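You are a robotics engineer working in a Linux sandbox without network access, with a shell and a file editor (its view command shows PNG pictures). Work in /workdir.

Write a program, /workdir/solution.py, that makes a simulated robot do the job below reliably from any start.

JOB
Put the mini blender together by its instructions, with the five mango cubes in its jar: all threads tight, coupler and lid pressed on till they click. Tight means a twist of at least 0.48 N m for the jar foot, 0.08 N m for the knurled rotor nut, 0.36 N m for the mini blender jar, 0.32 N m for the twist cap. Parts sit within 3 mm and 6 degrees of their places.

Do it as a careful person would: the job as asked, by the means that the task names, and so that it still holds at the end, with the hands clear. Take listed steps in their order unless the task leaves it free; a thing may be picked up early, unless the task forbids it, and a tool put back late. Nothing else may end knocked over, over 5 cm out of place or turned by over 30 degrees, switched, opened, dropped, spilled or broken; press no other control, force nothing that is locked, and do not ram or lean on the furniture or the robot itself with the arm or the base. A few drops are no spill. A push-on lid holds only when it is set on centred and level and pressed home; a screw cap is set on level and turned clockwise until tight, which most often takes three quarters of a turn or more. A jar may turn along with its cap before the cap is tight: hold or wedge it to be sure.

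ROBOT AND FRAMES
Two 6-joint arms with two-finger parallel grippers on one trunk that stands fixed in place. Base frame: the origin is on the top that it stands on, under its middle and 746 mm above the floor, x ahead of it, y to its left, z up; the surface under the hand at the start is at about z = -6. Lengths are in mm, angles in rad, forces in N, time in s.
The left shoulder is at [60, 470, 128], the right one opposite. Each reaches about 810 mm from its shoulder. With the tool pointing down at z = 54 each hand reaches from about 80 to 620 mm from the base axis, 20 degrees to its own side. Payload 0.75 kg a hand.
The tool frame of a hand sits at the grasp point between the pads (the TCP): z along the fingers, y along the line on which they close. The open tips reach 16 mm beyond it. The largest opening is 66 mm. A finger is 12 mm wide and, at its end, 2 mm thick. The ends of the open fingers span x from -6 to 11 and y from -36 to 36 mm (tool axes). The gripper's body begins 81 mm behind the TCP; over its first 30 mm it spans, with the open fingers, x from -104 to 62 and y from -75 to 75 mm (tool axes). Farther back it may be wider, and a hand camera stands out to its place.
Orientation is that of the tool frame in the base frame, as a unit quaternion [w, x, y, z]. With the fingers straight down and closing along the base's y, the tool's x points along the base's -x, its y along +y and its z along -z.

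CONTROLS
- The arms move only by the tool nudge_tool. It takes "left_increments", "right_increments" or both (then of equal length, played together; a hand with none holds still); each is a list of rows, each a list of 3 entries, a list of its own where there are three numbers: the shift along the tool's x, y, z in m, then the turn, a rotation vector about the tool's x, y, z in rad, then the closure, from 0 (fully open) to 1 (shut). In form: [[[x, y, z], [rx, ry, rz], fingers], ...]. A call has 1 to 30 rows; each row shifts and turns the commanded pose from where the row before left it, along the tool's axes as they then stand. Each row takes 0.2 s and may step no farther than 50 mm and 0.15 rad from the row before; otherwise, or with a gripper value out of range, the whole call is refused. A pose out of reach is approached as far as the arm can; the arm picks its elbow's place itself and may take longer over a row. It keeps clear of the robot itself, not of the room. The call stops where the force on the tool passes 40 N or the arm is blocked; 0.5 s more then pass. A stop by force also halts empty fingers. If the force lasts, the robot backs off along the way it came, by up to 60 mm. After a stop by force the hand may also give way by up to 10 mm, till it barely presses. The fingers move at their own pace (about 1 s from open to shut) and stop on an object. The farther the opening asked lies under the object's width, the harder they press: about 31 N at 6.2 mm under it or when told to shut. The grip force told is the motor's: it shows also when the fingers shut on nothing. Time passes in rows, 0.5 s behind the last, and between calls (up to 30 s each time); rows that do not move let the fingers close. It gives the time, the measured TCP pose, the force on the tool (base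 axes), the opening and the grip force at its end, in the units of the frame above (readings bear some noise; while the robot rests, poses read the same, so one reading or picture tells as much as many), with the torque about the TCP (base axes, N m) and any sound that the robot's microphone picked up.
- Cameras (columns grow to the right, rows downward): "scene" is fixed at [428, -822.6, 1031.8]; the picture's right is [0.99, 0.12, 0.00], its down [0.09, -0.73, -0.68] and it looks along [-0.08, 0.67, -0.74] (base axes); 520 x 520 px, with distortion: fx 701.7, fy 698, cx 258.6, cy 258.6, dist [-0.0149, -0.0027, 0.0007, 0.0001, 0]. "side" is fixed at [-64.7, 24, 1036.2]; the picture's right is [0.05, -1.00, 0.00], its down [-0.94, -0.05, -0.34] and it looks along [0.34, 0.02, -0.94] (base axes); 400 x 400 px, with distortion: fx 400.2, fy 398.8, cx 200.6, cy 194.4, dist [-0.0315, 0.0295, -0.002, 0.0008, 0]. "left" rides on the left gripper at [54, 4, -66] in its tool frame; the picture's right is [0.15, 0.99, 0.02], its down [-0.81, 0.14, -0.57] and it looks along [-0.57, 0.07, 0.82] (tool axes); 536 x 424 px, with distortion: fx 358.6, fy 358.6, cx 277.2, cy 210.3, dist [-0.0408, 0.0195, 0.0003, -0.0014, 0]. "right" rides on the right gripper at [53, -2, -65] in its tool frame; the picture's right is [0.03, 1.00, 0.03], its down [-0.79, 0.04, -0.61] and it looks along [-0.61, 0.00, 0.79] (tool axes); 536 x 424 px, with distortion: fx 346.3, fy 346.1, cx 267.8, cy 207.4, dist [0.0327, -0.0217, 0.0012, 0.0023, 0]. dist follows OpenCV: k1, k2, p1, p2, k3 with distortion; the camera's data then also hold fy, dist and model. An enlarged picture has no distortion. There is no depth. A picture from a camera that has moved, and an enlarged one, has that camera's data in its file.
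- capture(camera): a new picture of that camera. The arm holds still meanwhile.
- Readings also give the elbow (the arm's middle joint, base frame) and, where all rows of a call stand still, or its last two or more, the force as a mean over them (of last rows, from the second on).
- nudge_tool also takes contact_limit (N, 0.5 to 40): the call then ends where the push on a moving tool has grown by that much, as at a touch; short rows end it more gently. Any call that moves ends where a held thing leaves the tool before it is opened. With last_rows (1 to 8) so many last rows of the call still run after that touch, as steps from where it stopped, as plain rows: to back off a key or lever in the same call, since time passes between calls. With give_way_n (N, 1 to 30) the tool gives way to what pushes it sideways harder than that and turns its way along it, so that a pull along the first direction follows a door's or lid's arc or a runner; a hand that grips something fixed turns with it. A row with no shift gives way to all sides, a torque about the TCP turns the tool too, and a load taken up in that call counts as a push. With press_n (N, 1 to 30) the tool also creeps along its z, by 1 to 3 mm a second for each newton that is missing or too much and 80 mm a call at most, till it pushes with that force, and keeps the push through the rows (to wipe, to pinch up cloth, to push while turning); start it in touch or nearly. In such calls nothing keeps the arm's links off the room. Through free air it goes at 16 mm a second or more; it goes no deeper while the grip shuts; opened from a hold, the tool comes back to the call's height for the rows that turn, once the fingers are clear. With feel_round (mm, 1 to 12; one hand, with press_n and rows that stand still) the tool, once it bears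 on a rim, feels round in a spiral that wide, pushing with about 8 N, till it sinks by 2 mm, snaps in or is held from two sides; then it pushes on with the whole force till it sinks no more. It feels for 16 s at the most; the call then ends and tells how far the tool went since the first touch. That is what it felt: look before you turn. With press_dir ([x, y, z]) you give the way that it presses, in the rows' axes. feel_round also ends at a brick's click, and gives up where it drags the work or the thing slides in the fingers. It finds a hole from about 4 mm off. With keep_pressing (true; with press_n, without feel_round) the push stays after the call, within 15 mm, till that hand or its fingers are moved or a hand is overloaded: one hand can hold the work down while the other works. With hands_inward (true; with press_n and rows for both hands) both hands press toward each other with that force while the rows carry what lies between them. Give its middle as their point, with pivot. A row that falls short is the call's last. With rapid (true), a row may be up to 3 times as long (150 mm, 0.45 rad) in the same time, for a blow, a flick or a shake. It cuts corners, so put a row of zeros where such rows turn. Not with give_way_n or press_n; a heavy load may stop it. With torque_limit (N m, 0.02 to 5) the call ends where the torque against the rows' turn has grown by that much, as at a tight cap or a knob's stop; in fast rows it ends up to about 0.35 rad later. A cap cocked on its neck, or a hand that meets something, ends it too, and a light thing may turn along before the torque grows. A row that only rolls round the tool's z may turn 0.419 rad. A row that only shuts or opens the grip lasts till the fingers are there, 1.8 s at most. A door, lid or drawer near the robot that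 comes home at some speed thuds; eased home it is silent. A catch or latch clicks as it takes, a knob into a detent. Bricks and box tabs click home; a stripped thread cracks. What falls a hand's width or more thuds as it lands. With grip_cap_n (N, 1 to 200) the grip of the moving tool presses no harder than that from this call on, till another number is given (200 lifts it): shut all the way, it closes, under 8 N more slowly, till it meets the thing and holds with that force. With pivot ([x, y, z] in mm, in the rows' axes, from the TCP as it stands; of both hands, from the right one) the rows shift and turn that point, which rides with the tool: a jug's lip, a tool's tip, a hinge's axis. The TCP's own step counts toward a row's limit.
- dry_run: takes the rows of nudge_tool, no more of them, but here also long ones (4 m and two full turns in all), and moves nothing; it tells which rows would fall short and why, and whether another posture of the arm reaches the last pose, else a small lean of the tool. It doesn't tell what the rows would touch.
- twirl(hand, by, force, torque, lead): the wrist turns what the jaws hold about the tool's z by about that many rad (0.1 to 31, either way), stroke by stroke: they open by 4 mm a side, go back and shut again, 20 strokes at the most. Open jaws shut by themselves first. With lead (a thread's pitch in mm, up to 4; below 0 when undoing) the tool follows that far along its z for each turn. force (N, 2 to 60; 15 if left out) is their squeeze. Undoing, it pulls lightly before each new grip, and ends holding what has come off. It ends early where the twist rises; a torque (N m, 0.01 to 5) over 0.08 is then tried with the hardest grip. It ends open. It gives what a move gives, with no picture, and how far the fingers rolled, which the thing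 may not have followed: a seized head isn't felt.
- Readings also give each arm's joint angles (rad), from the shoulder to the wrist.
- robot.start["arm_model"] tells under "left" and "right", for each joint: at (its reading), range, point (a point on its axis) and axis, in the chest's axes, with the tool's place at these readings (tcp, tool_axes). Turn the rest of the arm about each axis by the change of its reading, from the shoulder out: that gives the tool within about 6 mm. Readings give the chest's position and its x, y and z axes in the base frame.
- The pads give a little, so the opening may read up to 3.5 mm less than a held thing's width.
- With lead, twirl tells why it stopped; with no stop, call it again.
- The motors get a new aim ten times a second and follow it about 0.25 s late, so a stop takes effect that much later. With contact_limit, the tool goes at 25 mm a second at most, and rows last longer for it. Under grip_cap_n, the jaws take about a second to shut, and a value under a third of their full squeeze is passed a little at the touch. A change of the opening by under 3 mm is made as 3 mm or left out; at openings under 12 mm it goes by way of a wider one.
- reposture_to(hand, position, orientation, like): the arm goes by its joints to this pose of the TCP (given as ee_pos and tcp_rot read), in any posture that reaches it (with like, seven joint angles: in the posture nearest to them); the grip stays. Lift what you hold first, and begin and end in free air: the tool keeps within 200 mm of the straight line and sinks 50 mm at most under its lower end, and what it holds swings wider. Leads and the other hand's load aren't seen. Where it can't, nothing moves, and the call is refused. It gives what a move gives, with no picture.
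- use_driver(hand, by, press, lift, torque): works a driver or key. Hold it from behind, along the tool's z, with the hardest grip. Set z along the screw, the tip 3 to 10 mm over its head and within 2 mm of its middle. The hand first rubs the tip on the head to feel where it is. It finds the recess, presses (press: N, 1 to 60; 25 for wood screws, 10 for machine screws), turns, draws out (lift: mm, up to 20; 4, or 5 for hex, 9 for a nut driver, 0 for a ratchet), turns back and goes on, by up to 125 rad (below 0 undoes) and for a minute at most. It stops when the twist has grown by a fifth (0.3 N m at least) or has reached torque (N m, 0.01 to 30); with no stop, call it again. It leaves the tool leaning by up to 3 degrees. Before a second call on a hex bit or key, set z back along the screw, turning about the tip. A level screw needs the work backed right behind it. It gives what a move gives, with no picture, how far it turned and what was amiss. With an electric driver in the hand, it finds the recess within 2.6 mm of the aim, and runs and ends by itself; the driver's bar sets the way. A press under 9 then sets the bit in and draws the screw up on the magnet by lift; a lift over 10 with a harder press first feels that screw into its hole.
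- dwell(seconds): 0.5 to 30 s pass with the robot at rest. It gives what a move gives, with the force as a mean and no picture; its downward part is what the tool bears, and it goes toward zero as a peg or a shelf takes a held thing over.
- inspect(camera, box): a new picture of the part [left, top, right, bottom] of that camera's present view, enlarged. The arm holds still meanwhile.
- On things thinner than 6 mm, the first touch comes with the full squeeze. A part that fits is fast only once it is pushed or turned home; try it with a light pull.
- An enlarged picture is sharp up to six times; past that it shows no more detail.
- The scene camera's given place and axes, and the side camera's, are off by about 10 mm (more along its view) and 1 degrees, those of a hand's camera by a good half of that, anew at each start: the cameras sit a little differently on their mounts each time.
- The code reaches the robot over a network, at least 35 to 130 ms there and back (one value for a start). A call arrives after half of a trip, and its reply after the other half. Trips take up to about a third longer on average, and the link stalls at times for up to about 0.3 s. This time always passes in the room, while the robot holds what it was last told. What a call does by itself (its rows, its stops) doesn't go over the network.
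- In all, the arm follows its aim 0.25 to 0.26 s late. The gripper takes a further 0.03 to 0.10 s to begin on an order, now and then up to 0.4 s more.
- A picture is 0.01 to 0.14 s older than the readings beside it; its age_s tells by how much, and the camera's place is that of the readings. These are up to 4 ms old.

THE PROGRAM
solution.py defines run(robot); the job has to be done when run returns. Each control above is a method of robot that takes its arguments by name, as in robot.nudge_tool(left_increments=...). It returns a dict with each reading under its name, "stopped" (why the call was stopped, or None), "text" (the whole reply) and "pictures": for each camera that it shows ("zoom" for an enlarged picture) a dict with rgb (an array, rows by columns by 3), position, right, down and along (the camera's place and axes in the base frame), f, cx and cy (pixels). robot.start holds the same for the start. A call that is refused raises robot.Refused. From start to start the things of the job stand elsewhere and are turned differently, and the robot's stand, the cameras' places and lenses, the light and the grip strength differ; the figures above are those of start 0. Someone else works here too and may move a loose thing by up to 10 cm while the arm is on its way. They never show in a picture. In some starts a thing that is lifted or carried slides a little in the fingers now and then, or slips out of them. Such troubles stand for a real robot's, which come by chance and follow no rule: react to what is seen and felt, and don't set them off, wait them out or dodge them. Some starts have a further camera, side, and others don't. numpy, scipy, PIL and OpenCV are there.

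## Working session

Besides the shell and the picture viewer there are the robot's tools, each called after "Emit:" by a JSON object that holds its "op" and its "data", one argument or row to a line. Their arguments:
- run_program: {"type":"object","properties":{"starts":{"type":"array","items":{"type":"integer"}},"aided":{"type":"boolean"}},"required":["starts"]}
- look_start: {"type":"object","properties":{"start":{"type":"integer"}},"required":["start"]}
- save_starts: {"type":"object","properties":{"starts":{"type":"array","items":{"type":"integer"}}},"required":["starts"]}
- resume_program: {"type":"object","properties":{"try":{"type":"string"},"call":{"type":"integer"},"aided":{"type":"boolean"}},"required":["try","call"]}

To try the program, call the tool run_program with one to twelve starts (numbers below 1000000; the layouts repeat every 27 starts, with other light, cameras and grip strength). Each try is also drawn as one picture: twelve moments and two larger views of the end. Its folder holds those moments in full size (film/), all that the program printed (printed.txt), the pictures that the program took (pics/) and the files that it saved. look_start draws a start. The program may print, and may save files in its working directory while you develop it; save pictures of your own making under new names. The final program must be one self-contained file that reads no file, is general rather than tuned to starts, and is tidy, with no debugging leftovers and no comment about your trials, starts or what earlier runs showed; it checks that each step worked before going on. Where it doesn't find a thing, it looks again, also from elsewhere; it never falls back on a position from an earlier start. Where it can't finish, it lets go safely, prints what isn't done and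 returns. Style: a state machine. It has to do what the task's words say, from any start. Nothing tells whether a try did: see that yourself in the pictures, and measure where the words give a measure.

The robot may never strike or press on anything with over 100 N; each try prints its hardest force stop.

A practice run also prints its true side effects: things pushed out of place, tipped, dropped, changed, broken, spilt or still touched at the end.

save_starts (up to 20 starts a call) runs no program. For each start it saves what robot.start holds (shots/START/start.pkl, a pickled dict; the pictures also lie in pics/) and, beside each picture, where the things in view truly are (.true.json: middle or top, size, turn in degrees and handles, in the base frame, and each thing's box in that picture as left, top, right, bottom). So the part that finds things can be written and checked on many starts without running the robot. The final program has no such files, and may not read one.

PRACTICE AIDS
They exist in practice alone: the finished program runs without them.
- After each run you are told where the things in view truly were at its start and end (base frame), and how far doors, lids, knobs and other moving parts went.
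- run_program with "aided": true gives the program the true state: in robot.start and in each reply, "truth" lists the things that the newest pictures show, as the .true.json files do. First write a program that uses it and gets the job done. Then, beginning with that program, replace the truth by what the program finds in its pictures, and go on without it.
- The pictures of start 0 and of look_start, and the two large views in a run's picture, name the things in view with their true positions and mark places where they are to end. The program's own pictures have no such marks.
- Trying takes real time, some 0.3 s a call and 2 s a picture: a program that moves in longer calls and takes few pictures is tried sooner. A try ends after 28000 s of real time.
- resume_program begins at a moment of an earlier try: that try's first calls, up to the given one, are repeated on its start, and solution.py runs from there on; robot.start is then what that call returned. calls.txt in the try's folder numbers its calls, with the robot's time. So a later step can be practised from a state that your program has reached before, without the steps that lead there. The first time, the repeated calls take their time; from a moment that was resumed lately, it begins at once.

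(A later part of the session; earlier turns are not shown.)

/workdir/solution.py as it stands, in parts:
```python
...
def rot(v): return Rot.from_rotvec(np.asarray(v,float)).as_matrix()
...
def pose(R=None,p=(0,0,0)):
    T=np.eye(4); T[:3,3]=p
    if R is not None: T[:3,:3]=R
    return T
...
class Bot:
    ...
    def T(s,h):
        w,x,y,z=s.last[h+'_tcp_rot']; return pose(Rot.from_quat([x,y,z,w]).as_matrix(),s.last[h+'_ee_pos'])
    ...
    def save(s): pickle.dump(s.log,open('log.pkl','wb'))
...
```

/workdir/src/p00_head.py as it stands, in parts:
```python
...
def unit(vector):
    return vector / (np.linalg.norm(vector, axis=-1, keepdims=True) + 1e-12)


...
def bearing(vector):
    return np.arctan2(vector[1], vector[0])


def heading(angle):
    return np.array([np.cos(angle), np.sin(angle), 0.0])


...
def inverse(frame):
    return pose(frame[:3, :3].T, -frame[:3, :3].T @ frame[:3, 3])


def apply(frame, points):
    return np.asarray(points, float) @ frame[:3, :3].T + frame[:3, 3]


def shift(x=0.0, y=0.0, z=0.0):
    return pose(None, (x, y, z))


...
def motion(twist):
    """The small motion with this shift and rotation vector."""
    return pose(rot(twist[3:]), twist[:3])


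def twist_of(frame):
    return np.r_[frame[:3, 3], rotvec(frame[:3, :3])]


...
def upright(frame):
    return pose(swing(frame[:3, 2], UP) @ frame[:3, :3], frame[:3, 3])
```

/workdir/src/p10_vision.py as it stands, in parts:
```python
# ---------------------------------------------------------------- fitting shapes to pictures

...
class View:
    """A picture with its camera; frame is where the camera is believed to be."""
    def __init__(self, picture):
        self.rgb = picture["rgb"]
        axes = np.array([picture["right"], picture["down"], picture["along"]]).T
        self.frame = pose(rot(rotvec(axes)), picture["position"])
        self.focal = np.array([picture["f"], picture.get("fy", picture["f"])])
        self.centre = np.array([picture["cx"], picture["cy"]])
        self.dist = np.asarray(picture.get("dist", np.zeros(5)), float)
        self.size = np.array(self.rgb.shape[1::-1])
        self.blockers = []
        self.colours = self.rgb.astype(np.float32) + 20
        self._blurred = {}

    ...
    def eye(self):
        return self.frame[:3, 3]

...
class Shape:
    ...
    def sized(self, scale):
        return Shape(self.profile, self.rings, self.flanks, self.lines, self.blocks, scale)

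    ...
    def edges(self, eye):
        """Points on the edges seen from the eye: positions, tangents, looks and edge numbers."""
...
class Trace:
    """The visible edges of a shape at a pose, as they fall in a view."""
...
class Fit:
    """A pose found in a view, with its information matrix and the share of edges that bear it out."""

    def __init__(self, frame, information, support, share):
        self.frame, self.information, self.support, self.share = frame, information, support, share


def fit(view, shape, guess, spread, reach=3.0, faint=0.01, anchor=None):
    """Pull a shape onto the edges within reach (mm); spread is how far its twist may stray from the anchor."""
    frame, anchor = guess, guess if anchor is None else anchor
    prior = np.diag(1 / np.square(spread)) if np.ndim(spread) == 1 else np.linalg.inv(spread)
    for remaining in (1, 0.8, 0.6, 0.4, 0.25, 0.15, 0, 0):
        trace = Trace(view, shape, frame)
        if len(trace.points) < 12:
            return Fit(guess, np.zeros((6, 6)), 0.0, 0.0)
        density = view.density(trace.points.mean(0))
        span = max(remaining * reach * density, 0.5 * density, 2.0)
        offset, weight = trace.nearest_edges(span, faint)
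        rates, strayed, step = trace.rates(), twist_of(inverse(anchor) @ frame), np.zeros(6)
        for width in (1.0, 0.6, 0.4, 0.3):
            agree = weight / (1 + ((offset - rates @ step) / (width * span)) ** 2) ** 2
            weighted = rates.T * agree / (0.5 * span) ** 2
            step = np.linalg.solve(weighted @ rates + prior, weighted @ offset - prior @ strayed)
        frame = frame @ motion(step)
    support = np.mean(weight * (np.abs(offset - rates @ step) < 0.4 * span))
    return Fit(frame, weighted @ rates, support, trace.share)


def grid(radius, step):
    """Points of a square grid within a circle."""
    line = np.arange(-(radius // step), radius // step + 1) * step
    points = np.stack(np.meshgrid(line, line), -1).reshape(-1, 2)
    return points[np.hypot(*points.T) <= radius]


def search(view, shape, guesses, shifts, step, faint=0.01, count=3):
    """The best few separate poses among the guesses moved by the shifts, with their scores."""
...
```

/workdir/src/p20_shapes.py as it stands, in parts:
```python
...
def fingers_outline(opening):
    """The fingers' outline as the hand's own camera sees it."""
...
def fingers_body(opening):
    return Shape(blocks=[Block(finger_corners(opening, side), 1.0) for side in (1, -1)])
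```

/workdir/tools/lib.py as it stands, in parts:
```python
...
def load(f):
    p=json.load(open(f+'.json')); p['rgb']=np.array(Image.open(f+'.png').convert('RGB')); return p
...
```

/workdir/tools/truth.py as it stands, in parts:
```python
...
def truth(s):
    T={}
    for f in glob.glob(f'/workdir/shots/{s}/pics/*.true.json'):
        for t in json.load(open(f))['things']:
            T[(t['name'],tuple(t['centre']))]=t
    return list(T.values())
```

```bash
cd /workdir; cat > src/p30_arm.py <<'E'
# ---------------------------------------------------------------- the arms

OPENING = 66.0
TIP = np.array([3.8, 0.0, 16.0])                                    # between the fingertips, tool frame
FLANGE = np.array([[0, 0, 1], [0, 1, 0], [-1, 0, 0]], float)        # tool axes on the last link
STIFFNESS = np.array([60, 130, 130, 50, 50, 15], float)             # N m per rad, from the shoulder out
STILL = [0.0, 0.0, 0.0]


def tool_axes(yaw, lean=0.0):
    """Fingers down and closing level, the camera looking toward yaw, the tips swung that way by lean."""
    return rot(yaw * UP) @ rot(-lean * Y_AXIS) @ np.diag([-1.0, 1.0, -1.0])


def tool_at(tip, axes):
    return pose(axes, tip - axes @ TIP)


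class Trouble(Exception):
    """A step did not go as it should."""


class Link:
    """The robot and its newest readings."""

    def __init__(self, robot):
        self.robot = robot
        self.readings = {key: value for key, value in robot.start.items() if key != "pictures"}
        self.heard = ""

    def call(self, control, **arguments):
        try:
            reply = getattr(self.robot, control)(**arguments)
        except self.robot.Refused as refusal:
            raise Trouble(f"{control} was refused: {refusal}") from None
        self.readings.update({key: value for key, value in reply.items() if key != "pictures"})
        self.heard += " ".join(str(value) for key, value in reply.items() if "sound" in key or "heard" in key)
        return reply


class Arm:
    """One arm. Its joint angles are those that the motors report; poses are where the tool truly is."""

    def __init__(self, link, name):
        self.link, self.name = link, name
        model = link.readings["arm_model"][name]
        shoulder, elbow, wrist = np.array(model["point"])[[1, 3, 5]]
        self.shoulder = shoulder + link.readings["chest position"]
        self.lengths = np.linalg.norm([elbow - shoulder, wrist - elbow, model["tcp"] - wrist], axis=1)
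        self.errors = np.zeros(9)           # of the six joints' zeros and of the shoulder's place
        self.command = self.joints
        self.closure = 0.0

    def reading(self, what):
        return np.array(self.link.readings[f"{self.name}_{what}"], float)

    @property
    def read_pose(self):
        rotation = Rotation.from_quat(np.roll(self.reading("tcp_rot"), -1)).as_matrix()
        return pose(rotation, self.reading("ee_pos"))

    @property
    def joints(self):
        return self.backward(self.read_pose)

    @property
    def frame(self):
        return self.true_pose(self.joints)

    @property
    def opening(self):
        return float(self.reading("opening"))

    def links(self, joints):
        """The frame behind each joint."""
        frames, frame = [], shift(*self.shoulder)
        turns = rot(np.array([UP, Y_AXIS, Y_AXIS, X_AXIS, Y_AXIS, X_AXIS]) * joints[:, None])
        for turn, length in zip(turns, (0, 0, self.lengths[0], self.lengths[1], 0, self.lengths[2])):
            frame = frame @ pose(turn, (length, 0, 0))
            frames.append(frame)
        return frames

    def forward(self, joints):
        return self.links(joints)[-1] @ pose(FLANGE)

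    def backward(self, frame):
        """Joint angles for a pose, elbow up; out of reach, the elbow comes out straight."""
        upper, fore, hand = self.lengths
        wrist = frame[:3, 3] - hand * frame[:3, 2] - self.shoulder
        elbow = np.arccos(np.clip((wrist @ wrist - upper ** 2 - fore ** 2) / (2 * upper * fore), -1, 1))
        pitch = -np.arctan2(wrist[2], np.hypot(*wrist[:2]))
        pitch -= np.arctan2(fore * np.sin(elbow), upper + fore * np.cos(elbow))
        rest = (rot(bearing(wrist) * UP) @ rot((pitch + elbow) * Y_AXIS)).T @ frame[:3, :3] @ FLANGE.T
        return np.array([bearing(wrist), pitch, elbow, np.arctan2(rest[1, 0], -rest[2, 0]),
                         np.arccos(np.clip(rest[0, 0], -1, 1)), np.arctan2(rest[0, 1], rest[0, 2])])

    def jacobian(self, joints, point):
        frames = self.links(joints)
        axes = np.array([frame[:3, k] for frame, k in zip(frames, (2, 1, 1, 0, 1, 0))])
        return np.vstack([np.cross(axes, point - np.array(frames)[:, :3, 3]).T, axes.T])

    def true_pose(self, joints, errors=None):
        errors = self.errors if errors is None else errors
        return shift(*errors[6:]) @ self.forward(joints + errors[:6])

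    def joints_for(self, frame):
        return self.backward(shift(*-self.errors[6:]) @ frame) - self.errors[:6]

    def leeway(self, frame):
        """How far (rad) a pose keeps the joints from their ends and from awkward postures."""
        joints = self.joints_for(frame)
        low = [-2.2, -1.88, 0.3, -1.4, 0.3, -2.92]
        high = [2.2, -0.2, 2.65, 1.4, 2.12, 2.92]
        return min((joints - low).min(), (high - joints).min())

    def send(self, path, rest=1, **options):
        """Command these joint angles one after the other; returns why it stopped, if it did."""
        rows, before = [], self.forward(self.command)
        for joints in path:
            whole = twist_of(inverse(before) @ self.forward(joints))
            count = int(max(np.linalg.norm(whole[:3]) / 45, np.linalg.norm(whole[3:]) / 0.14)) + 1
            for part in range(1, count + 1):
                after = self.forward(self.command + (joints - self.command) * part / count)
                step = twist_of(inverse(before) @ after)
                rows.append([(step[:3] / 1000).tolist(), step[3:].tolist(), self.closure])
                before = after
            self.command = joints
        rows += [[STILL, STILL, self.closure]] * rest
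        for first in range(0, len(rows), 30):
            reply = self.link.call("nudge_tool", **{f"{self.name}_increments": rows[first:first + 30]}, **options)
            if reply["stopped"]:
                self.command = self.joints
                return reply["stopped"]
        return None

    def line(self, start, goal, step):
        """Joint angles along a straight way from some joint angles to a pose."""
        end, begin = self.joints_for(goal), self.true_pose(start)
        count = int(max(np.linalg.norm(goal[:3, 3] - begin[:3, 3]) / step, np.abs(end - start).max() / 0.12)) + 1
        shares = np.arange(1, count + 1) / count
        return [self.joints_for(pose(self.true_pose(start + share * (end - start))[:3, :3],
                                     begin[:3, 3] + share * (goal[:3, 3] - begin[:3, 3]))) for share in shares]

    def move(self, *goals, step=30.0, **options):
        path = [self.command]
        for goal in goals:
            path += self.line(path[-1], goal, step)
        return self.send(path[1:], **options)

    def grip(self, opening, force=200):
        self.closure = float(np.clip(1 - opening / OPENING, 0, 1))
        self.send([], rest=3, grip_cap_n=force)


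E
cat > src/p40_survey.py <<'E'
# ---------------------------------------------------------------- cameras and self-calibration

class Camera:
    """A fixed camera, or one that rides on an arm."""

    def __init__(self, link, name, picture, arm=None):
        self.link, self.name, self.arm = link, name, arm
        self.lens = View(picture)
        self.given = self.lens.frame if arm is None else inverse(arm.read_pose) @ self.lens.frame
        self.mount = self.given             # in the tool frame, or the base frame for a fixed camera
        self.errors = np.zeros(6)

    def place(self, joints, errors=None, arm_errors=None):
        fix = motion(self.errors if errors is None else errors)
        return self.mount @ fix if self.arm is None else self.arm.true_pose(joints, arm_errors) @ fix @ self.mount

    def look(self, points=None):
        """A new view: the whole picture, or the part around some points, enlarged."""
        if points is None:
            picture = self.link.call("capture", camera=self.name)["pictures"][self.name]
        else:
            picture = self.link.call("inspect", camera=self.name, box=self.box(points))["pictures"]["zoom"]
        view = View(picture)
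        view.camera = self
        view.joints = self.arm and self.arm.backward(view.frame @ inverse(self.given))
        view.frame = self.place(view.joints)
        if self.arm:
            view.tool = self.arm.true_pose(view.joints)
            view.blockers.append((fingers_body(self.arm.opening), view.tool))
        return view

    def box(self, points):
        self.lens.frame = self.place(self.arm and self.arm.joints)
        size = self.lens.size
        pixels = np.clip(self.lens.pixels(points), 0, size)
        half = size / 2 * np.clip((np.ptp(pixels, axis=0) / size).max(), 1 / 6, 1)
        middle = np.clip((pixels.min(0) + pixels.max(0)) / 2, half, size - half)
        return [int(round(edge)) for edge in np.r_[middle - half, middle + half]]

    def find_mount(self):
        """Place a hand's camera by the outline of its open fingers; returns the covariance left, or None."""
        view = self.look()
        view.frame, view.blockers = self.given, []
        outline, spread = fingers_outline(self.arm.opening), np.array([5, 5, 8, 0.007, 0.007, 0.007])
        depths = [shift(*depth * view.frame[:3, 2]) for depth in np.arange(-27, 28, 3)]
        starts = search(view, outline, depths, grid(18, 1) @ view.frame[:3, :2].T, 1, 0.03, 6)
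        best = max((fit(view, outline, start, spread, anchor=np.eye(4)) for _, start in starts),
                   key=lambda found: found.support)
        if best.support < 0.88:
            return None
        self.mount = inverse(best.frame) @ self.given
        return np.linalg.inv(best.information / 4 + np.diag(spread ** -2.0)) + np.diag([0.3, 0.1, 0.3, 0, 0, 0]) ** 2


class Survey:
    """Least squares over all sightings of upright parts, for the errors of the arms and cameras,
    the size of the parts and the places where they stand."""

    def __init__(self, cameras):
        self.cameras, self.sightings, self.slots = cameras, [], {}
        self.values, self.expected, self.prior = np.zeros(0), np.zeros(0), np.zeros((0, 0))
        self.unknown("scale", [1.0], np.diag([0.025]) ** 2)
        for camera in cameras.values():
            if camera.arm:
                self.unknown(camera.arm, np.zeros(9), np.diag([0.014, 0.008, 0.01, 0.05, 0.05, 0.05, 3, 3, 2]) ** 2)
            else:
                self.unknown(camera, np.zeros(6), np.diag([10, 10, 18, 0.015, 0.015, 0.015]) ** 2)

    def unknown(self, key, value, covariance):
        self.slots[key] = len(self.values) + np.arange(len(value))
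        self.values, self.expected = np.r_[self.values, value], np.r_[self.expected, value]
        self.prior = np.pad(self.prior, (0, len(value)))
        self.prior[-len(value):, -len(value):] = np.linalg.inv(covariance)

    def __getitem__(self, key):
        return self.values[self.slots[key]]

    @property
    def scale(self):
        return self["scale"][0]

    @staticmethod
    def misfit(sighting, values):
        """How far a sighted part is from standing upright at its landmark."""
        seen = sighting["seen"]
        camera = sighting["camera"].place(sighting["joints"], values[4:10], values[10:])
        frame = camera @ pose(seen[:3, :3], seen[:3, 3] * values[0])
        return twist_of(inverse(frame) @ pose(upright(frame)[:3, :3], values[1:4]))[:5]

    def linearise(self, sighting):
        values = self.values[sighting["slots"]]
        here = self.misfit(sighting, values)
        sighting["rates"] = np.array([self.misfit(sighting, values + 1e-5 * axis) - here
                                      for axis in np.eye(len(values))]).T / 1e-5

    def add(self, landmark, view, found):
        """Take in a fit of a part that has not moved since the landmark was named; False if it does not agree."""
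        if landmark not in self.slots:
            self.unknown(landmark, found.frame[:3, 3], np.eye(3) * 100 ** 2)
        camera, seen = view.camera, inverse(view.frame) @ found.frame
        keys = ["scale", landmark, camera] + [camera.arm] * bool(camera.arm)
        lever = np.eye(5)
        lever[0, 4], lever[1, 3] = -found.height, found.height
        noise = 4 * np.linalg.inv(found.information + np.diag([1e-4, 1e-4, 1e-4, 1, 1, 1e3]))[:5, :5]
        noise += lever @ np.diag([0.3, 0.3, 0.4, 0.004, 0.004]) ** 2 @ lever.T
        ray = seen[:3, 3] @ seen[:3, :3]
        noise[:3, :3] += np.outer(ray, ray) * 0.003 ** 2
        sighting = dict(camera=camera, joints=view.joints, seen=pose(seen[:3, :3], seen[:3, 3] / self.scale),
                        slots=np.concatenate([self.slots[key] for key in keys]), weight=np.linalg.inv(noise))
        self.linearise(sighting)
        doubt = np.linalg.inv(self.normal_equations()[0])[np.ix_(sighting["slots"], sighting["slots"])]
        misfit = self.misfit(sighting, self.values[sighting["slots"]])
        if misfit @ np.linalg.solve(sighting["rates"] @ doubt @ sighting["rates"].T + noise, misfit) > 40:
            return False
        self.sightings.append(sighting)
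        self.solve()
        return True

    def normal_equations(self):
        matrix, pull = self.prior.copy(), self.prior @ (self.expected - self.values)
        for sighting in self.sightings:
            slots, rates = sighting["slots"], sighting["rates"]
            misfit = self.misfit(sighting, self.values[slots])
            weight = sighting["weight"] / np.sqrt(1 + misfit @ sighting["weight"] @ misfit / 10)
            matrix[np.ix_(slots, slots)] += rates.T @ weight @ rates
            pull[slots] -= rates.T @ weight @ misfit
        return matrix, pull

    def solve(self):
        for _ in range(4):
            self.values = self.values + np.linalg.solve(*self.normal_equations())
        for key in self.slots:
            if isinstance(key, (Arm, Camera)):
                key.errors = self[key]


E
python3 - <<'E'
s=open('/workdir/src/p10_vision.py').read()
s=s.replace('''    def __init__(self, frame, information, support, share):
        self.frame, self.information, self.support, self.share = frame, information, support, share
''','''    def __init__(self, frame, information, support=0.0, share=0.0, height=0.0):
        self.frame, self.information, self.support = frame, information, support
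        self.share, self.height = share, height     # of the edges in view: their share and mean height
''')
s=s.replace("return Fit(guess, np.zeros((6, 6)), 0.0, 0.0)","return Fit(guess, np.zeros((6, 6)))")
s=s.replace("support, trace.share)","support, trace.share, trace.local[:, 2].mean())")
s=s.replace("        self.blockers = []\n","        self.blockers, self.camera, self.joints, self.tool = [], None, None, None\n")
open('/workdir/src/p10_vision.py','w').write(s)
E
cat > tools/dev.py <<'E'
# ---------------------------------------------------------------- DEV HARNESS (not in the final program)
import pickle, sys, os, types, time
np.set_printoptions(precision=2,suppress=True,linewidth=220)
TRUE={'base':'mini blender base','coupler':'drive coupler','foot':'jar foot','rotor':'four-winged rotor','nut':'knurled rotor nut','ring':'sealing ring','jar':'mini blender jar','lid':'mini blender lid','cap':'twist cap','cube':'mango cube'}
class Spy:
    """wraps the robot: counts calls, logs them"""
    def __init__(s,robot,n=0):
        s.r=robot; s.start=robot.start; s.Refused=robot.Refused; s.n=n; s.truth={}; s.note(robot.start); s.f=open('log.pkl','wb')
    def note(s,r):
        for t in r.get('truth') or []: s.truth[t['name']]=t
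    def __getattr__(s,name):
        def f(**k):
            r=getattr(s.r,name)(**k); s.n+=1; s.note(r)
            pickle.dump((s.n,name,k,{a:b for a,b in r.items() if a!='pictures'}),s.f); s.f.flush()
            known=('time_s','left_','right_','chest','truth','pictures','text','stopped','left joints','right joints')
            ex={a:b for a,b in r.items() if not a.startswith(known)}
            if r['stopped'] or (ex and name not in('inspect','capture')): print(f'   [{s.n}] {name}:',r['stopped'] or '',ex or '')
            return r
        return f
SPY=None
def tframe(key):
    t=SPY.truth[TRUE[key]]
    c=np.array(t['centre'],float); c[2]-=t['size'][2]/2; y=np.radians(t['yaw']); c[2]=(c[2]+t['foot_top_z'][0])/2
    if key=='jar': c-=heading(y)*(t['size'][0]-t['size'][1])/2
    return pose(rot(y*UP),c)
def tr(*keys):
    return ' | '.join(f"{k} {[int(v) for v in t['centre']]} yaw {t['yaw']:.0f} tilt {t['tilt']}" for k in keys for t in [SPY.truth.get(TRUE[k])] if t)
class _P(pickle.Pickler):
    def persistent_id(s,o):
        if o is SPY: return 'robot'
        if isinstance(o,(type,types.FunctionType)) and globals().get(o.__name__) is o and o.__module__==_P.__module__: return o.__name__
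class _U(pickle.Unpickler):
    def persistent_load(s,p): return SPY if p=='robot' else globals()[p]
def checkpoint(state,tag=''):
    with open(f'ck{SPY.n}.pkl','wb') as f: _P(f).dump(state)
    print(f'== checkpoint {SPY.n} {tag}')
def begin(robot,run=None,call=0):
    global SPY
    SPY=Spy(robot,call)
    if run: return _U(open(f'/workdir/runs/{run}/ck{call}.pkl','rb')).load()
def draw(view,items,name):
    from PIL import Image
    im=((view.rgb/255.)**.75*255).astype(np.uint8)
    for (shape,frame),col in zip(items,[(0,255,0),(0,255,255),(255,0,255),(255,255,0)]*9):
        for x,y in np.round(Trace(view,shape,frame).pixels-.5).astype(int): im[y:y+2,x:x+2]=col
    os.makedirs('fits',exist_ok=True); Image.fromarray(im).save(f'fits/{SPY.n:04}_{name}.jpg',quality=90)
E
cat > tools/build.sh <<'E'
#!/bin/bash
# build.sh [main.py] : dev build with harness; no argument: final build
cd /workdir
if [ -n "$1" ]; then cat src/p[0-9]*.py tools/dev.py "$@" > solution.py; else cat src/p[0-9]*.py > solution.py; fi
python3 -m py_compile solution.py && rm -rf __pycache__
E
chmod +x tools/build.sh; mkdir -p exp
cat > exp/common.py <<'E'
class X:
    """experiment state"""
    def __init__(s):
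        s.link=Link(SPY); s.arms={h:Arm(s.link,h) for h in HANDS}
        s.cams={n:Camera(s.link,n,p,s.arms.get(n)) for n,p in SPY.start['pictures'].items()}
        s.survey=Survey(s.cams); s.at={}
def shp(x,k): return SHAPES[k].sized(x.survey.scale)
def ball(c,r): return np.array(c)+r*np.vstack([np.eye(3),-np.eye(3)])
def parked(a): return tool_at(a.shoulder+[250,-np.sign(a.shoulder[1])*60,170],tool_axes(-np.sign(a.shoulder[1])*.3))
def see(x,cam,k,guess,rad=8,tilt=.01,yaw=.2,mark=None,faint=.006,block=()):
    sh=shp(x,k); c=x.cams[cam]; P=apply(guess,sh.edges(np.array([0,0,1e3]))[0])
    v=c.look(np.vstack([P+d for d in ball([0,0,0],rad+3)])); st=max(1,rad/12); v.blockers+=list(block)
    C=search(v,sh,[guess],grid(rad,st)@v.frame[:3,:2].T,st,.01,3)
    F=max((fit(v,sh,g,[rad,rad,rad,tilt,tilt,yaw],2*st,faint,anchor=guess) for _,g in C),key=lambda F:F.support)
    draw(v,[(sh,F.frame)],k); F.view=v
    if mark: F.ok=x.survey.add(mark,v,F)
    return F
def viewpose(x,h,P,roll,lean,dist):
    a=x.arms[h]; az=bearing(P-a.shoulder)
    R=rot(-lean*heading(az+np.pi/2))@tool_axes(az+roll)
    m=x.cams[h].mount; d=unit(m[:3,:3]@np.array([0,-.2,1]))
    return pose(R,P-R@(m[:3,3]+d*dist))
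def calibrate(x):
    for h,a in x.arms.items():
        a.move(parked(a)); x.survey.unknown(x.cams[h],np.zeros(6),x.cams[h].find_mount())
    x.cams['scene'].look()
    for h,a in x.arms.items():
        for k,z,views in ((('foot',30,[(-1.2,0,190),(1.2,0.1,190)]) if h=='left' else ('lid',20,[(-1.2,0,230),(1.2,.1,230)])),('base',90,[(2.5,.45,190),(1,.35,160),(0,.4,220),(-1.3,.55,170),(-2.5,.35,150)])):
            for roll,lean,dist in views:
                g=tframe(k); T=viewpose(x,h,g[:3,3]+[0,0,z],roll,lean,dist)
                while a.leeway(T)<0 and lean<1: lean+=.05; T=viewpose(x,h,g[:3,3]+[0,0,z],roll,lean,dist)
                a.move(T); F=see(x,h,k,g,24,.2,1e-4,mark=k)
                print(h,k,round(F.support,2),F.ok,F.frame[:3,3]-g[:3,3],x.survey[k]-g[:3,3],round(x.survey.scale,4),np.degrees(a.errors[:6]),a.errors[6:])
        a.move(shift(0,0,40)@a.frame@shift(0,0,-40),parked(a))
    for k in('base','foot','lid'):
        F=see(x,'scene',k,tframe(k),36,.1,1e-4,mark=k); print(k,F.ok,x.survey[k]-tframe(k)[:3,3]); x.at[k]=shift(*x.survey[k])
E
cat > exp/e1.py <<'E'
def run(robot):
    begin(robot); x=X(); calibrate(x); checkpoint(x,'calibrated')
    a=x.arms['left']; z=x.survey['base'][2]
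    def show(tag):
        q=a.joints; J=a.jacobian(q,a.read_pose[:3,3]); F=a.reading('mean force'); M=a.reading('torque')
        print(tag,apply(a.frame,TIP)-P,'tilt',np.degrees(a.frame[:2,2]),'F',F,M,'d',1000*(a.command-q),'tau',J.T@np.r_[F/1000,M])
    P=np.array([160,20,z]); T=tool_at(P,tool_axes(-1.3))
    a.move(shift(0,0,150)@T,shift(0,0,15)@T,rest=2); a.grip(0); show('hover')
    for dz in (10,6,3,0,-3,-6,-10,-15,-20,-30,-20,-10,0,5):
        a.move(shift(0,0,dz)@T,step=3,rest=3); show(dz)
    for n in (5,15):
        r=x.link.call('nudge_tool',left_increments=[[STILL,STILL,1]]*10,press_n=n); show(f'press{n}')
        a.send([],rest=3); show('after')
    print(r['text'][:1200])
E
tools/build.sh exp/common.py exp/e1.py
```

```text
(no output)
```

Emit:
{"op": "run_program", "data": {
  "starts": [7],
  "aided": true
}}

```text
start 7: the program ran to its end; ended at 111 s after 59 calls; force stops 2, the hardest at 52 N; side effects: none; picture: runs/008_start7/film.png
truly, at the start (base frame, mm): mini blender base middle [294.0, -11.0, 39.0], turned 177.0 degrees; four-winged rotor middle [276.0, 337.0, 2.0], turned 75.0 degrees; sealing ring middle [427.0, 283.0, 20.0], turned 52.0 degrees; mango cube middle [159.0, -295.0, 12.0], turned 159.0 degrees; mango cube middle [176.0, -244.0, 12.0], turned -73.0 degrees; mango cube middle [216.0, -302.0, 12.0], turned 142.0 degrees; mango cube middle [225.0, -244.0, 12.0], turned -2.0 degrees; mango cube middle [54.0, -276.0, 1.0], turned -156.0 degrees; drive coupler middle [250.0, 180.0, 2.0], turned -131.0 degrees; jar foot middle [408.0, 184.0, 19.0], turned -74.0 degrees; knurled rotor nut middle [263.0, 254.0, 2.0], turned -76.0 degrees; mini blender jar middle [354.0, -190.0, 60.0], turned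 122.0 degrees; mini blender lid middle [209.0, -168.0, 10.0], turned 120.0 degrees; twist cap middle [342.0, -320.0, 8.0], turned 164.0 degrees; blender jar tray middle [263.0, -228.0, -3.0], turned -95.0 degrees; small fruit board middle [211.0, -283.0, -2.0], turned 85.0 degrees
truly, at the end (base frame, mm): mini blender base middle [294.0, -11.0, 39.0], turned 177.0 degrees; four-winged rotor middle [276.0, 337.0, 2.0], turned 75.0 degrees; sealing ring middle [427.0, 283.0, 20.0], turned 52.0 degrees; mango cube middle [159.0, -295.0, 12.0], turned 159.0 degrees; mango cube middle [176.0, -244.0, 12.0], turned -73.0 degrees; mango cube middle [216.0, -302.0, 12.0], turned 142.0 degrees; mango cube middle [225.0, -244.0, 12.0], turned -2.0 degrees; mango cube middle [54.0, -276.0, 1.0], turned -156.0 degrees; drive coupler middle [250.0, 180.0, 2.0], turned -131.0 degrees; jar foot middle [408.0, 184.0, 19.0], turned -74.0 degrees; knurled rotor nut middle [263.0, 254.0, 2.0], turned -76.0 degrees; mini blender jar middle [354.0, -190.0, 60.0], turned 122.0 degrees; mini blender lid middle [209.0, -168.0, 10.0], turned 120.0 degrees; twist cap middle [342.0, -320.0, 8.0], turned 164.0 degrees; blender jar tray middle [263.0, -228.0, -3.0], turned -95.0 degrees; small fruit board middle [211.0, -283.0, -2.0], turned 85.0 degrees
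ar': '2, the hardest at 52 N'}
-10 [ 3.66  1.77 -0.38] tilt [ 0.5  -0.24] F [-1.14 12.67 17.77] [ 0.57  0.12 -0.03] d [ -4.98  22.63  -3.51  -8.69 -13.21  -4.06] tau [ 0.75 -6.14  0.36  0.28  3.07  0.  ]
   [54] nudge_tool:  {'stops so far': '2, the hardest at 52 N'}
0 [1.36 1.4  0.31] tilt [ 0.41 -0.17] F [-1.93  9.17  0.1 ] [-0.23 -0.1  -0.05] d [ -0.51   6.5  -10.36  -7.33   8.38  -1.78] tau [-0.01  0.85  3.    0.15  1.62  0.06]
   [55] nudge_tool:  {'stops so far': '2, the hardest at 52 N'}
5 [1.22 2.74 0.55] tilt [0.36 0.31] F [-1.45  6.65 -1.85] [-0.25 -0.08  0.  ] d [ -0.42  -2.69 -12.27  -8.37  11.06  -0.91] tau [0.01 1.43 2.59 0.09 1.09 0.01]
   [56] nudge_tool:  {'stops so far': '2, the hardest at 52 N'}
press5 [ 0.96  0.25 -0.28] tilt [ 0.5  -0.25] F [-1.3   8.63  6.86] [0.04 0.05 0.01] d [  1.44  -4.58 -11.93  -8.8   22.67   0.87] tau [ 0.28 -2.08  1.3   0.07  1.78 -0.01]
   [57] nudge_tool:  {'stops so far': '2, the hardest at 52 N'}
after [ 0.96  0.25 -0.28] tilt [ 0.5  -0.25] F [-1.39  9.4   6.68] [0.   0.02 0.02] d [  1.44  -4.58 -11.93  -8.8   22.67   0.87] tau [ 0.32 -1.95  1.57  0.11  1.89 -0.02]
   [58] nudge_tool:  {'stops so far': '2, the hardest at 52 N'}
press15 [ 0.96  0.25 -0.28] tilt [ 0.5  -0.25] F [-1.91 11.54 17.19] [ 0.41  0.06 -0.03] d [  1.44  -4.58 -11.93  -8.8   22.67   0.87] tau [ 0.25 -6.17  0.01  0.11  2.73  0.01]
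   [59] nudge_tool:  {'stops so far': '2, the hardest at 52 N'}
after [ 0.96  0.25 -0.28] tilt [ 0.5  -0.25] F [-1.    9.59 15.7 ] [ 0.49  0.12 -0.05] d [  1.44  -4.58 -11.93  -8.8   22.67   0.87] tau [ 0.45 -5.64 -0.25  0.16  2.4   0.03]
time_s: 110.0
left_ee_pos: [159.8, 14.5, 5.2]
left_tcp_rot: [-0.013, 0.585, 0.811, -0.018]
left_wrist_force: [-1.5, 9.9, 16.6]
left_mean force: [-1.91, 11.54, 17.19]
left_torque: [0.41, 0.06, -0.03]
left_opening: 0.0
left_grip_force: 0.0
left_joint angles: [1.337, 0.541, 0.0, 1.552, 0.052, 1.045, 0.059]
left_elbow: [107.9, 270.0, 353.9]
right_ee_pos: [305.1, -422.9, 309.7]
right_tcp_rot: [-0.03, -0.12, 0.992, -0.04]
right_wrist_force: [-1.0, -0.5, -1.4]
right_mean force: [-1.25, -0.36, -1.16]
right_torque: [-0.02, -0.15, 0.01]
right_opening: 66.0
right_grip_force: 0.2
right_joint angles: [0.246, -0.286, 0.0, 1.602, -0.075, 1.894, -0.017]
right_elbow: [32.8, -477.1, 432.8]
left joints allow a turn about the tool's z of: [2.967, -2.967]
chest position: [0.2, 0.1, 127.9]
chest axes: [[1.0, 0.0, 0.0001], [0.0, 1.0, 0.0], [-0.0001, 0.0, 1.0]]
stops so far: 2, the hardest at 52 N
```

```bash
cd /workdir; head -30 runs/008_start7/printed.txt
```

```text
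solution.py:211: RuntimeWarning: divide by zero encountered in scalar divide
  ratio = (r0 + (r1 - r0) * (near[2] - z0) / (z1 - z0)) / np.hypot(*near[:2])
left foot 0.82 True [-4.51 -6.12  6.09] [ 5.84 10.93  3.88] 1.0001 [-0.01  0.    0.    3.37  0.11 -0.02] [-0.01 -0.02  0.  ]
left foot 0.82 True [ 3.23 12.15  3.29] [ 6.3  10.14  2.86] 1.0055 [-0.03 -0.   -0.01  3.48 -0.22  1.06] [-0.01 -0.01  0.  ]
left base 0.91 True [ 9.75  7.77 -0.4 ] [ 8.51  6.99 -0.34] 1.006 [-0.1  -0.   -0.04  3.44 -0.21  1.06] [-0.01 -0.01  0.  ]
left base 0.91 True [ 8.95  8.29 -0.61] [8.89 8.36 2.22] 1.0051 [-0.03 -0.1  -0.41  3.43  0.33  0.67] [-0.01 -0.02 -0.  ]
left base 0.95 True [9.12 9.02 2.68] [8.93 8.45 2.21] 1.0054 [-0.01 -0.1  -0.41  3.39  0.33  0.58] [-0.01 -0.02 -0.  ]
left base 0.95 True [9.53 8.6  2.39] [8.92 8.73 1.81] 1.005 [-0.05 -0.13 -0.27  3.47  0.23  0.4 ] [-0.01 -0.02 -0.  ]
left base 0.91 True [9.46 8.9  2.25] [8.58 8.55 1.75] 1.005 [-0.1  -0.12 -0.26  3.47  0.21  0.39] [-0.01 -0.02 -0.  ]
right lid 0.45 True [ 18.   -20.77   2.25] [-24.21   5.47  -4.1 ] 1.005 [-0.02 -0.06 -0.09  8.01 -2.24 -0.05] [ 0.04 -0.02  0.  ]
right lid 0.81 False [-14.59  17.69   3.34] [-24.21   5.47  -4.1 ] 1.005 [-0.02 -0.06 -0.09  8.01 -2.24 -0.05] [ 0.04 -0.02  0.  ]
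right base 0.91 True [-23.66  18.29   0.91] [-1.79  4.26  0.51] 1.0044 [-1.01 -0.17 -0.33  7.04 -2.14 -8.44] [ 1.73 -0.02  0.54]
right base 0.95 True [-3.09  3.32 -0.21] [-0.68  5.64  0.76] 1.0033 [-1.03 -0.16 -0.21  7.06 -2.8  -8.98] [ 1.79 -0.66  0.55]
right base 0.94 False [-7.4   7.22 -1.58] [-0.68  5.64  0.76] 1.0033 [-1.03 -0.16 -0.21  7.06 -2.8  -8.98] [ 1.79 -0.66  0.55]
right base 0.93 True [ 2.15  4.87 -1.2 ] [4.33 7.3  0.73] 1.0025 [-0.79 -0.08 -0.13  5.4  -3.43 -4.69] [ 0.78 -0.37  0.62]
right base 0.9 True [ 2.72 10.1   0.36] [ 6.52  7.45 -0.34] 1.0063 [-0.65 -0.02 -0.22  4.39 -3.34 -2.75] [ 0.36 -0.04  0.66]
base True [ 5.77  7.27 -0.4 ]
foot True [2.35 7.34 3.58]
lid True [-1.11  6.33  1.84]
== checkpoint 39 calibrated
hover [ 3.27  1.96 11.63] tilt [0.63 0.59] F [ 0.27 -0.64  2.87] [0.01 0.08 0.02] d [ -1.77  -6.67  -1.16 -14.52   0.1    2.17] tau [ 0.08 -1.38 -0.96 -0.08 -0.1  -0.02]
10 [3.35 1.41 8.94] tilt [0.71 0.52] F [ 1.14 -2.15  3.33] [0.21 0.14 0.02] d [ -1.17  -3.75   2.42 -15.8   -4.83   3.08] tau [ 0.32 -1.58 -1.44 -0.01 -0.23 -0.03]
6 [3.38 1.32 4.83] tilt [0.6  0.59] F [ 0.33 -1.24  3.57] [0.25 0.14 0.05] d [ -1.89  -5.25   4.67 -14.14  -7.16   1.24] tau [ 0.07 -1.54 -1.1  -0.12  0.03 -0.06]
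3 [3.55 1.36 2.63] tilt [0.68 0.51] F [ 0.4  -1.94  3.58] [ 0.26  0.12 -0.02] d [ -1.8   -2.9    3.58 -15.42  -6.83   4.45] tau [-0.04 -1.62 -1.34 -0.08 -0.11  0.01]
0 [ 3.55  1.9  -0.06] tilt [0.65 0.67] F [-0.65  0.49  7.08] [-0.04 -0.06  0.02] d [ -1.96  -2.7    4.37 -15.58 -10.7    1.38] tau [-0.23 -3.27 -1.66 -0.1   0.09 -0.02]
-3 [ 3.54  1.9  -0.16] tilt [0.65 0.67] F [-0.59  0.2  12.16] [ 0.31 -0.01  0.03] d [ -1.96   2.11   6.88 -15.58 -18.02   1.36] tau [-0.22 -5.32 -2.73 -0.12  0.39 -0.04]
-6 [ 3.53  1.85 -0.17] tilt [0.67 0.51] F [-0.86  2.07 18.11] [0.39 0.07 0.  ] d [ -2.05   8.79   6.44 -15.23 -21.45   1.  ] tau [-0.18 -7.76 -3.52 -0.15  0.87 -0.02]
-10 [ 3.6   1.9  -0.19] tilt [0.68 0.35] F [-1.41  6.24 23.28] [ 0.51  0.08 -0.02] d [ -2.41  17.48   6.26 -14.84 -27.13   1.95] tau [-0.02 -9.53 -3.29 -0.07  1.82 -0.  ]
-15 [ 3.72  1.86 -0.18] tilt [0.77 0.28] F [-2.81  9.63 31.58] [ 0.82  0.09 -0.06] d [ -2.07  26.98   8.51 -16.28 -37.33   2.96] tau [ -0.35 -12.65  -3.88  -0.13   2.85   0.03]
   [50] nudge_tool: stopped in row 4 (left hand): the force on the tool passed its limit at 47 N (the readings are from after the stop); the commanded pose is now the measured one {'stops so far': '1, the hardest at 47 N'}
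```

```bash
cd /workdir && ls && wc -l src/* tools/* exp/*
```

```text
exp
pics
runs
shots
solution.py
src
start0
tools
   63 src/dev0.py
   84 src/p00_head.py
  251 src/p10_vision.py
   68 src/p20_shapes.py
  154 src/p30_arm.py
  136 src/p40_survey.py
    5 tools/build.sh
   46 tools/dev.py
   25 tools/geo.py
   77 tools/lib.py
   14 tools/mont.py
    7 tools/truth.py
   36 exp/common.py
   14 exp/e1.py
  980 total
```

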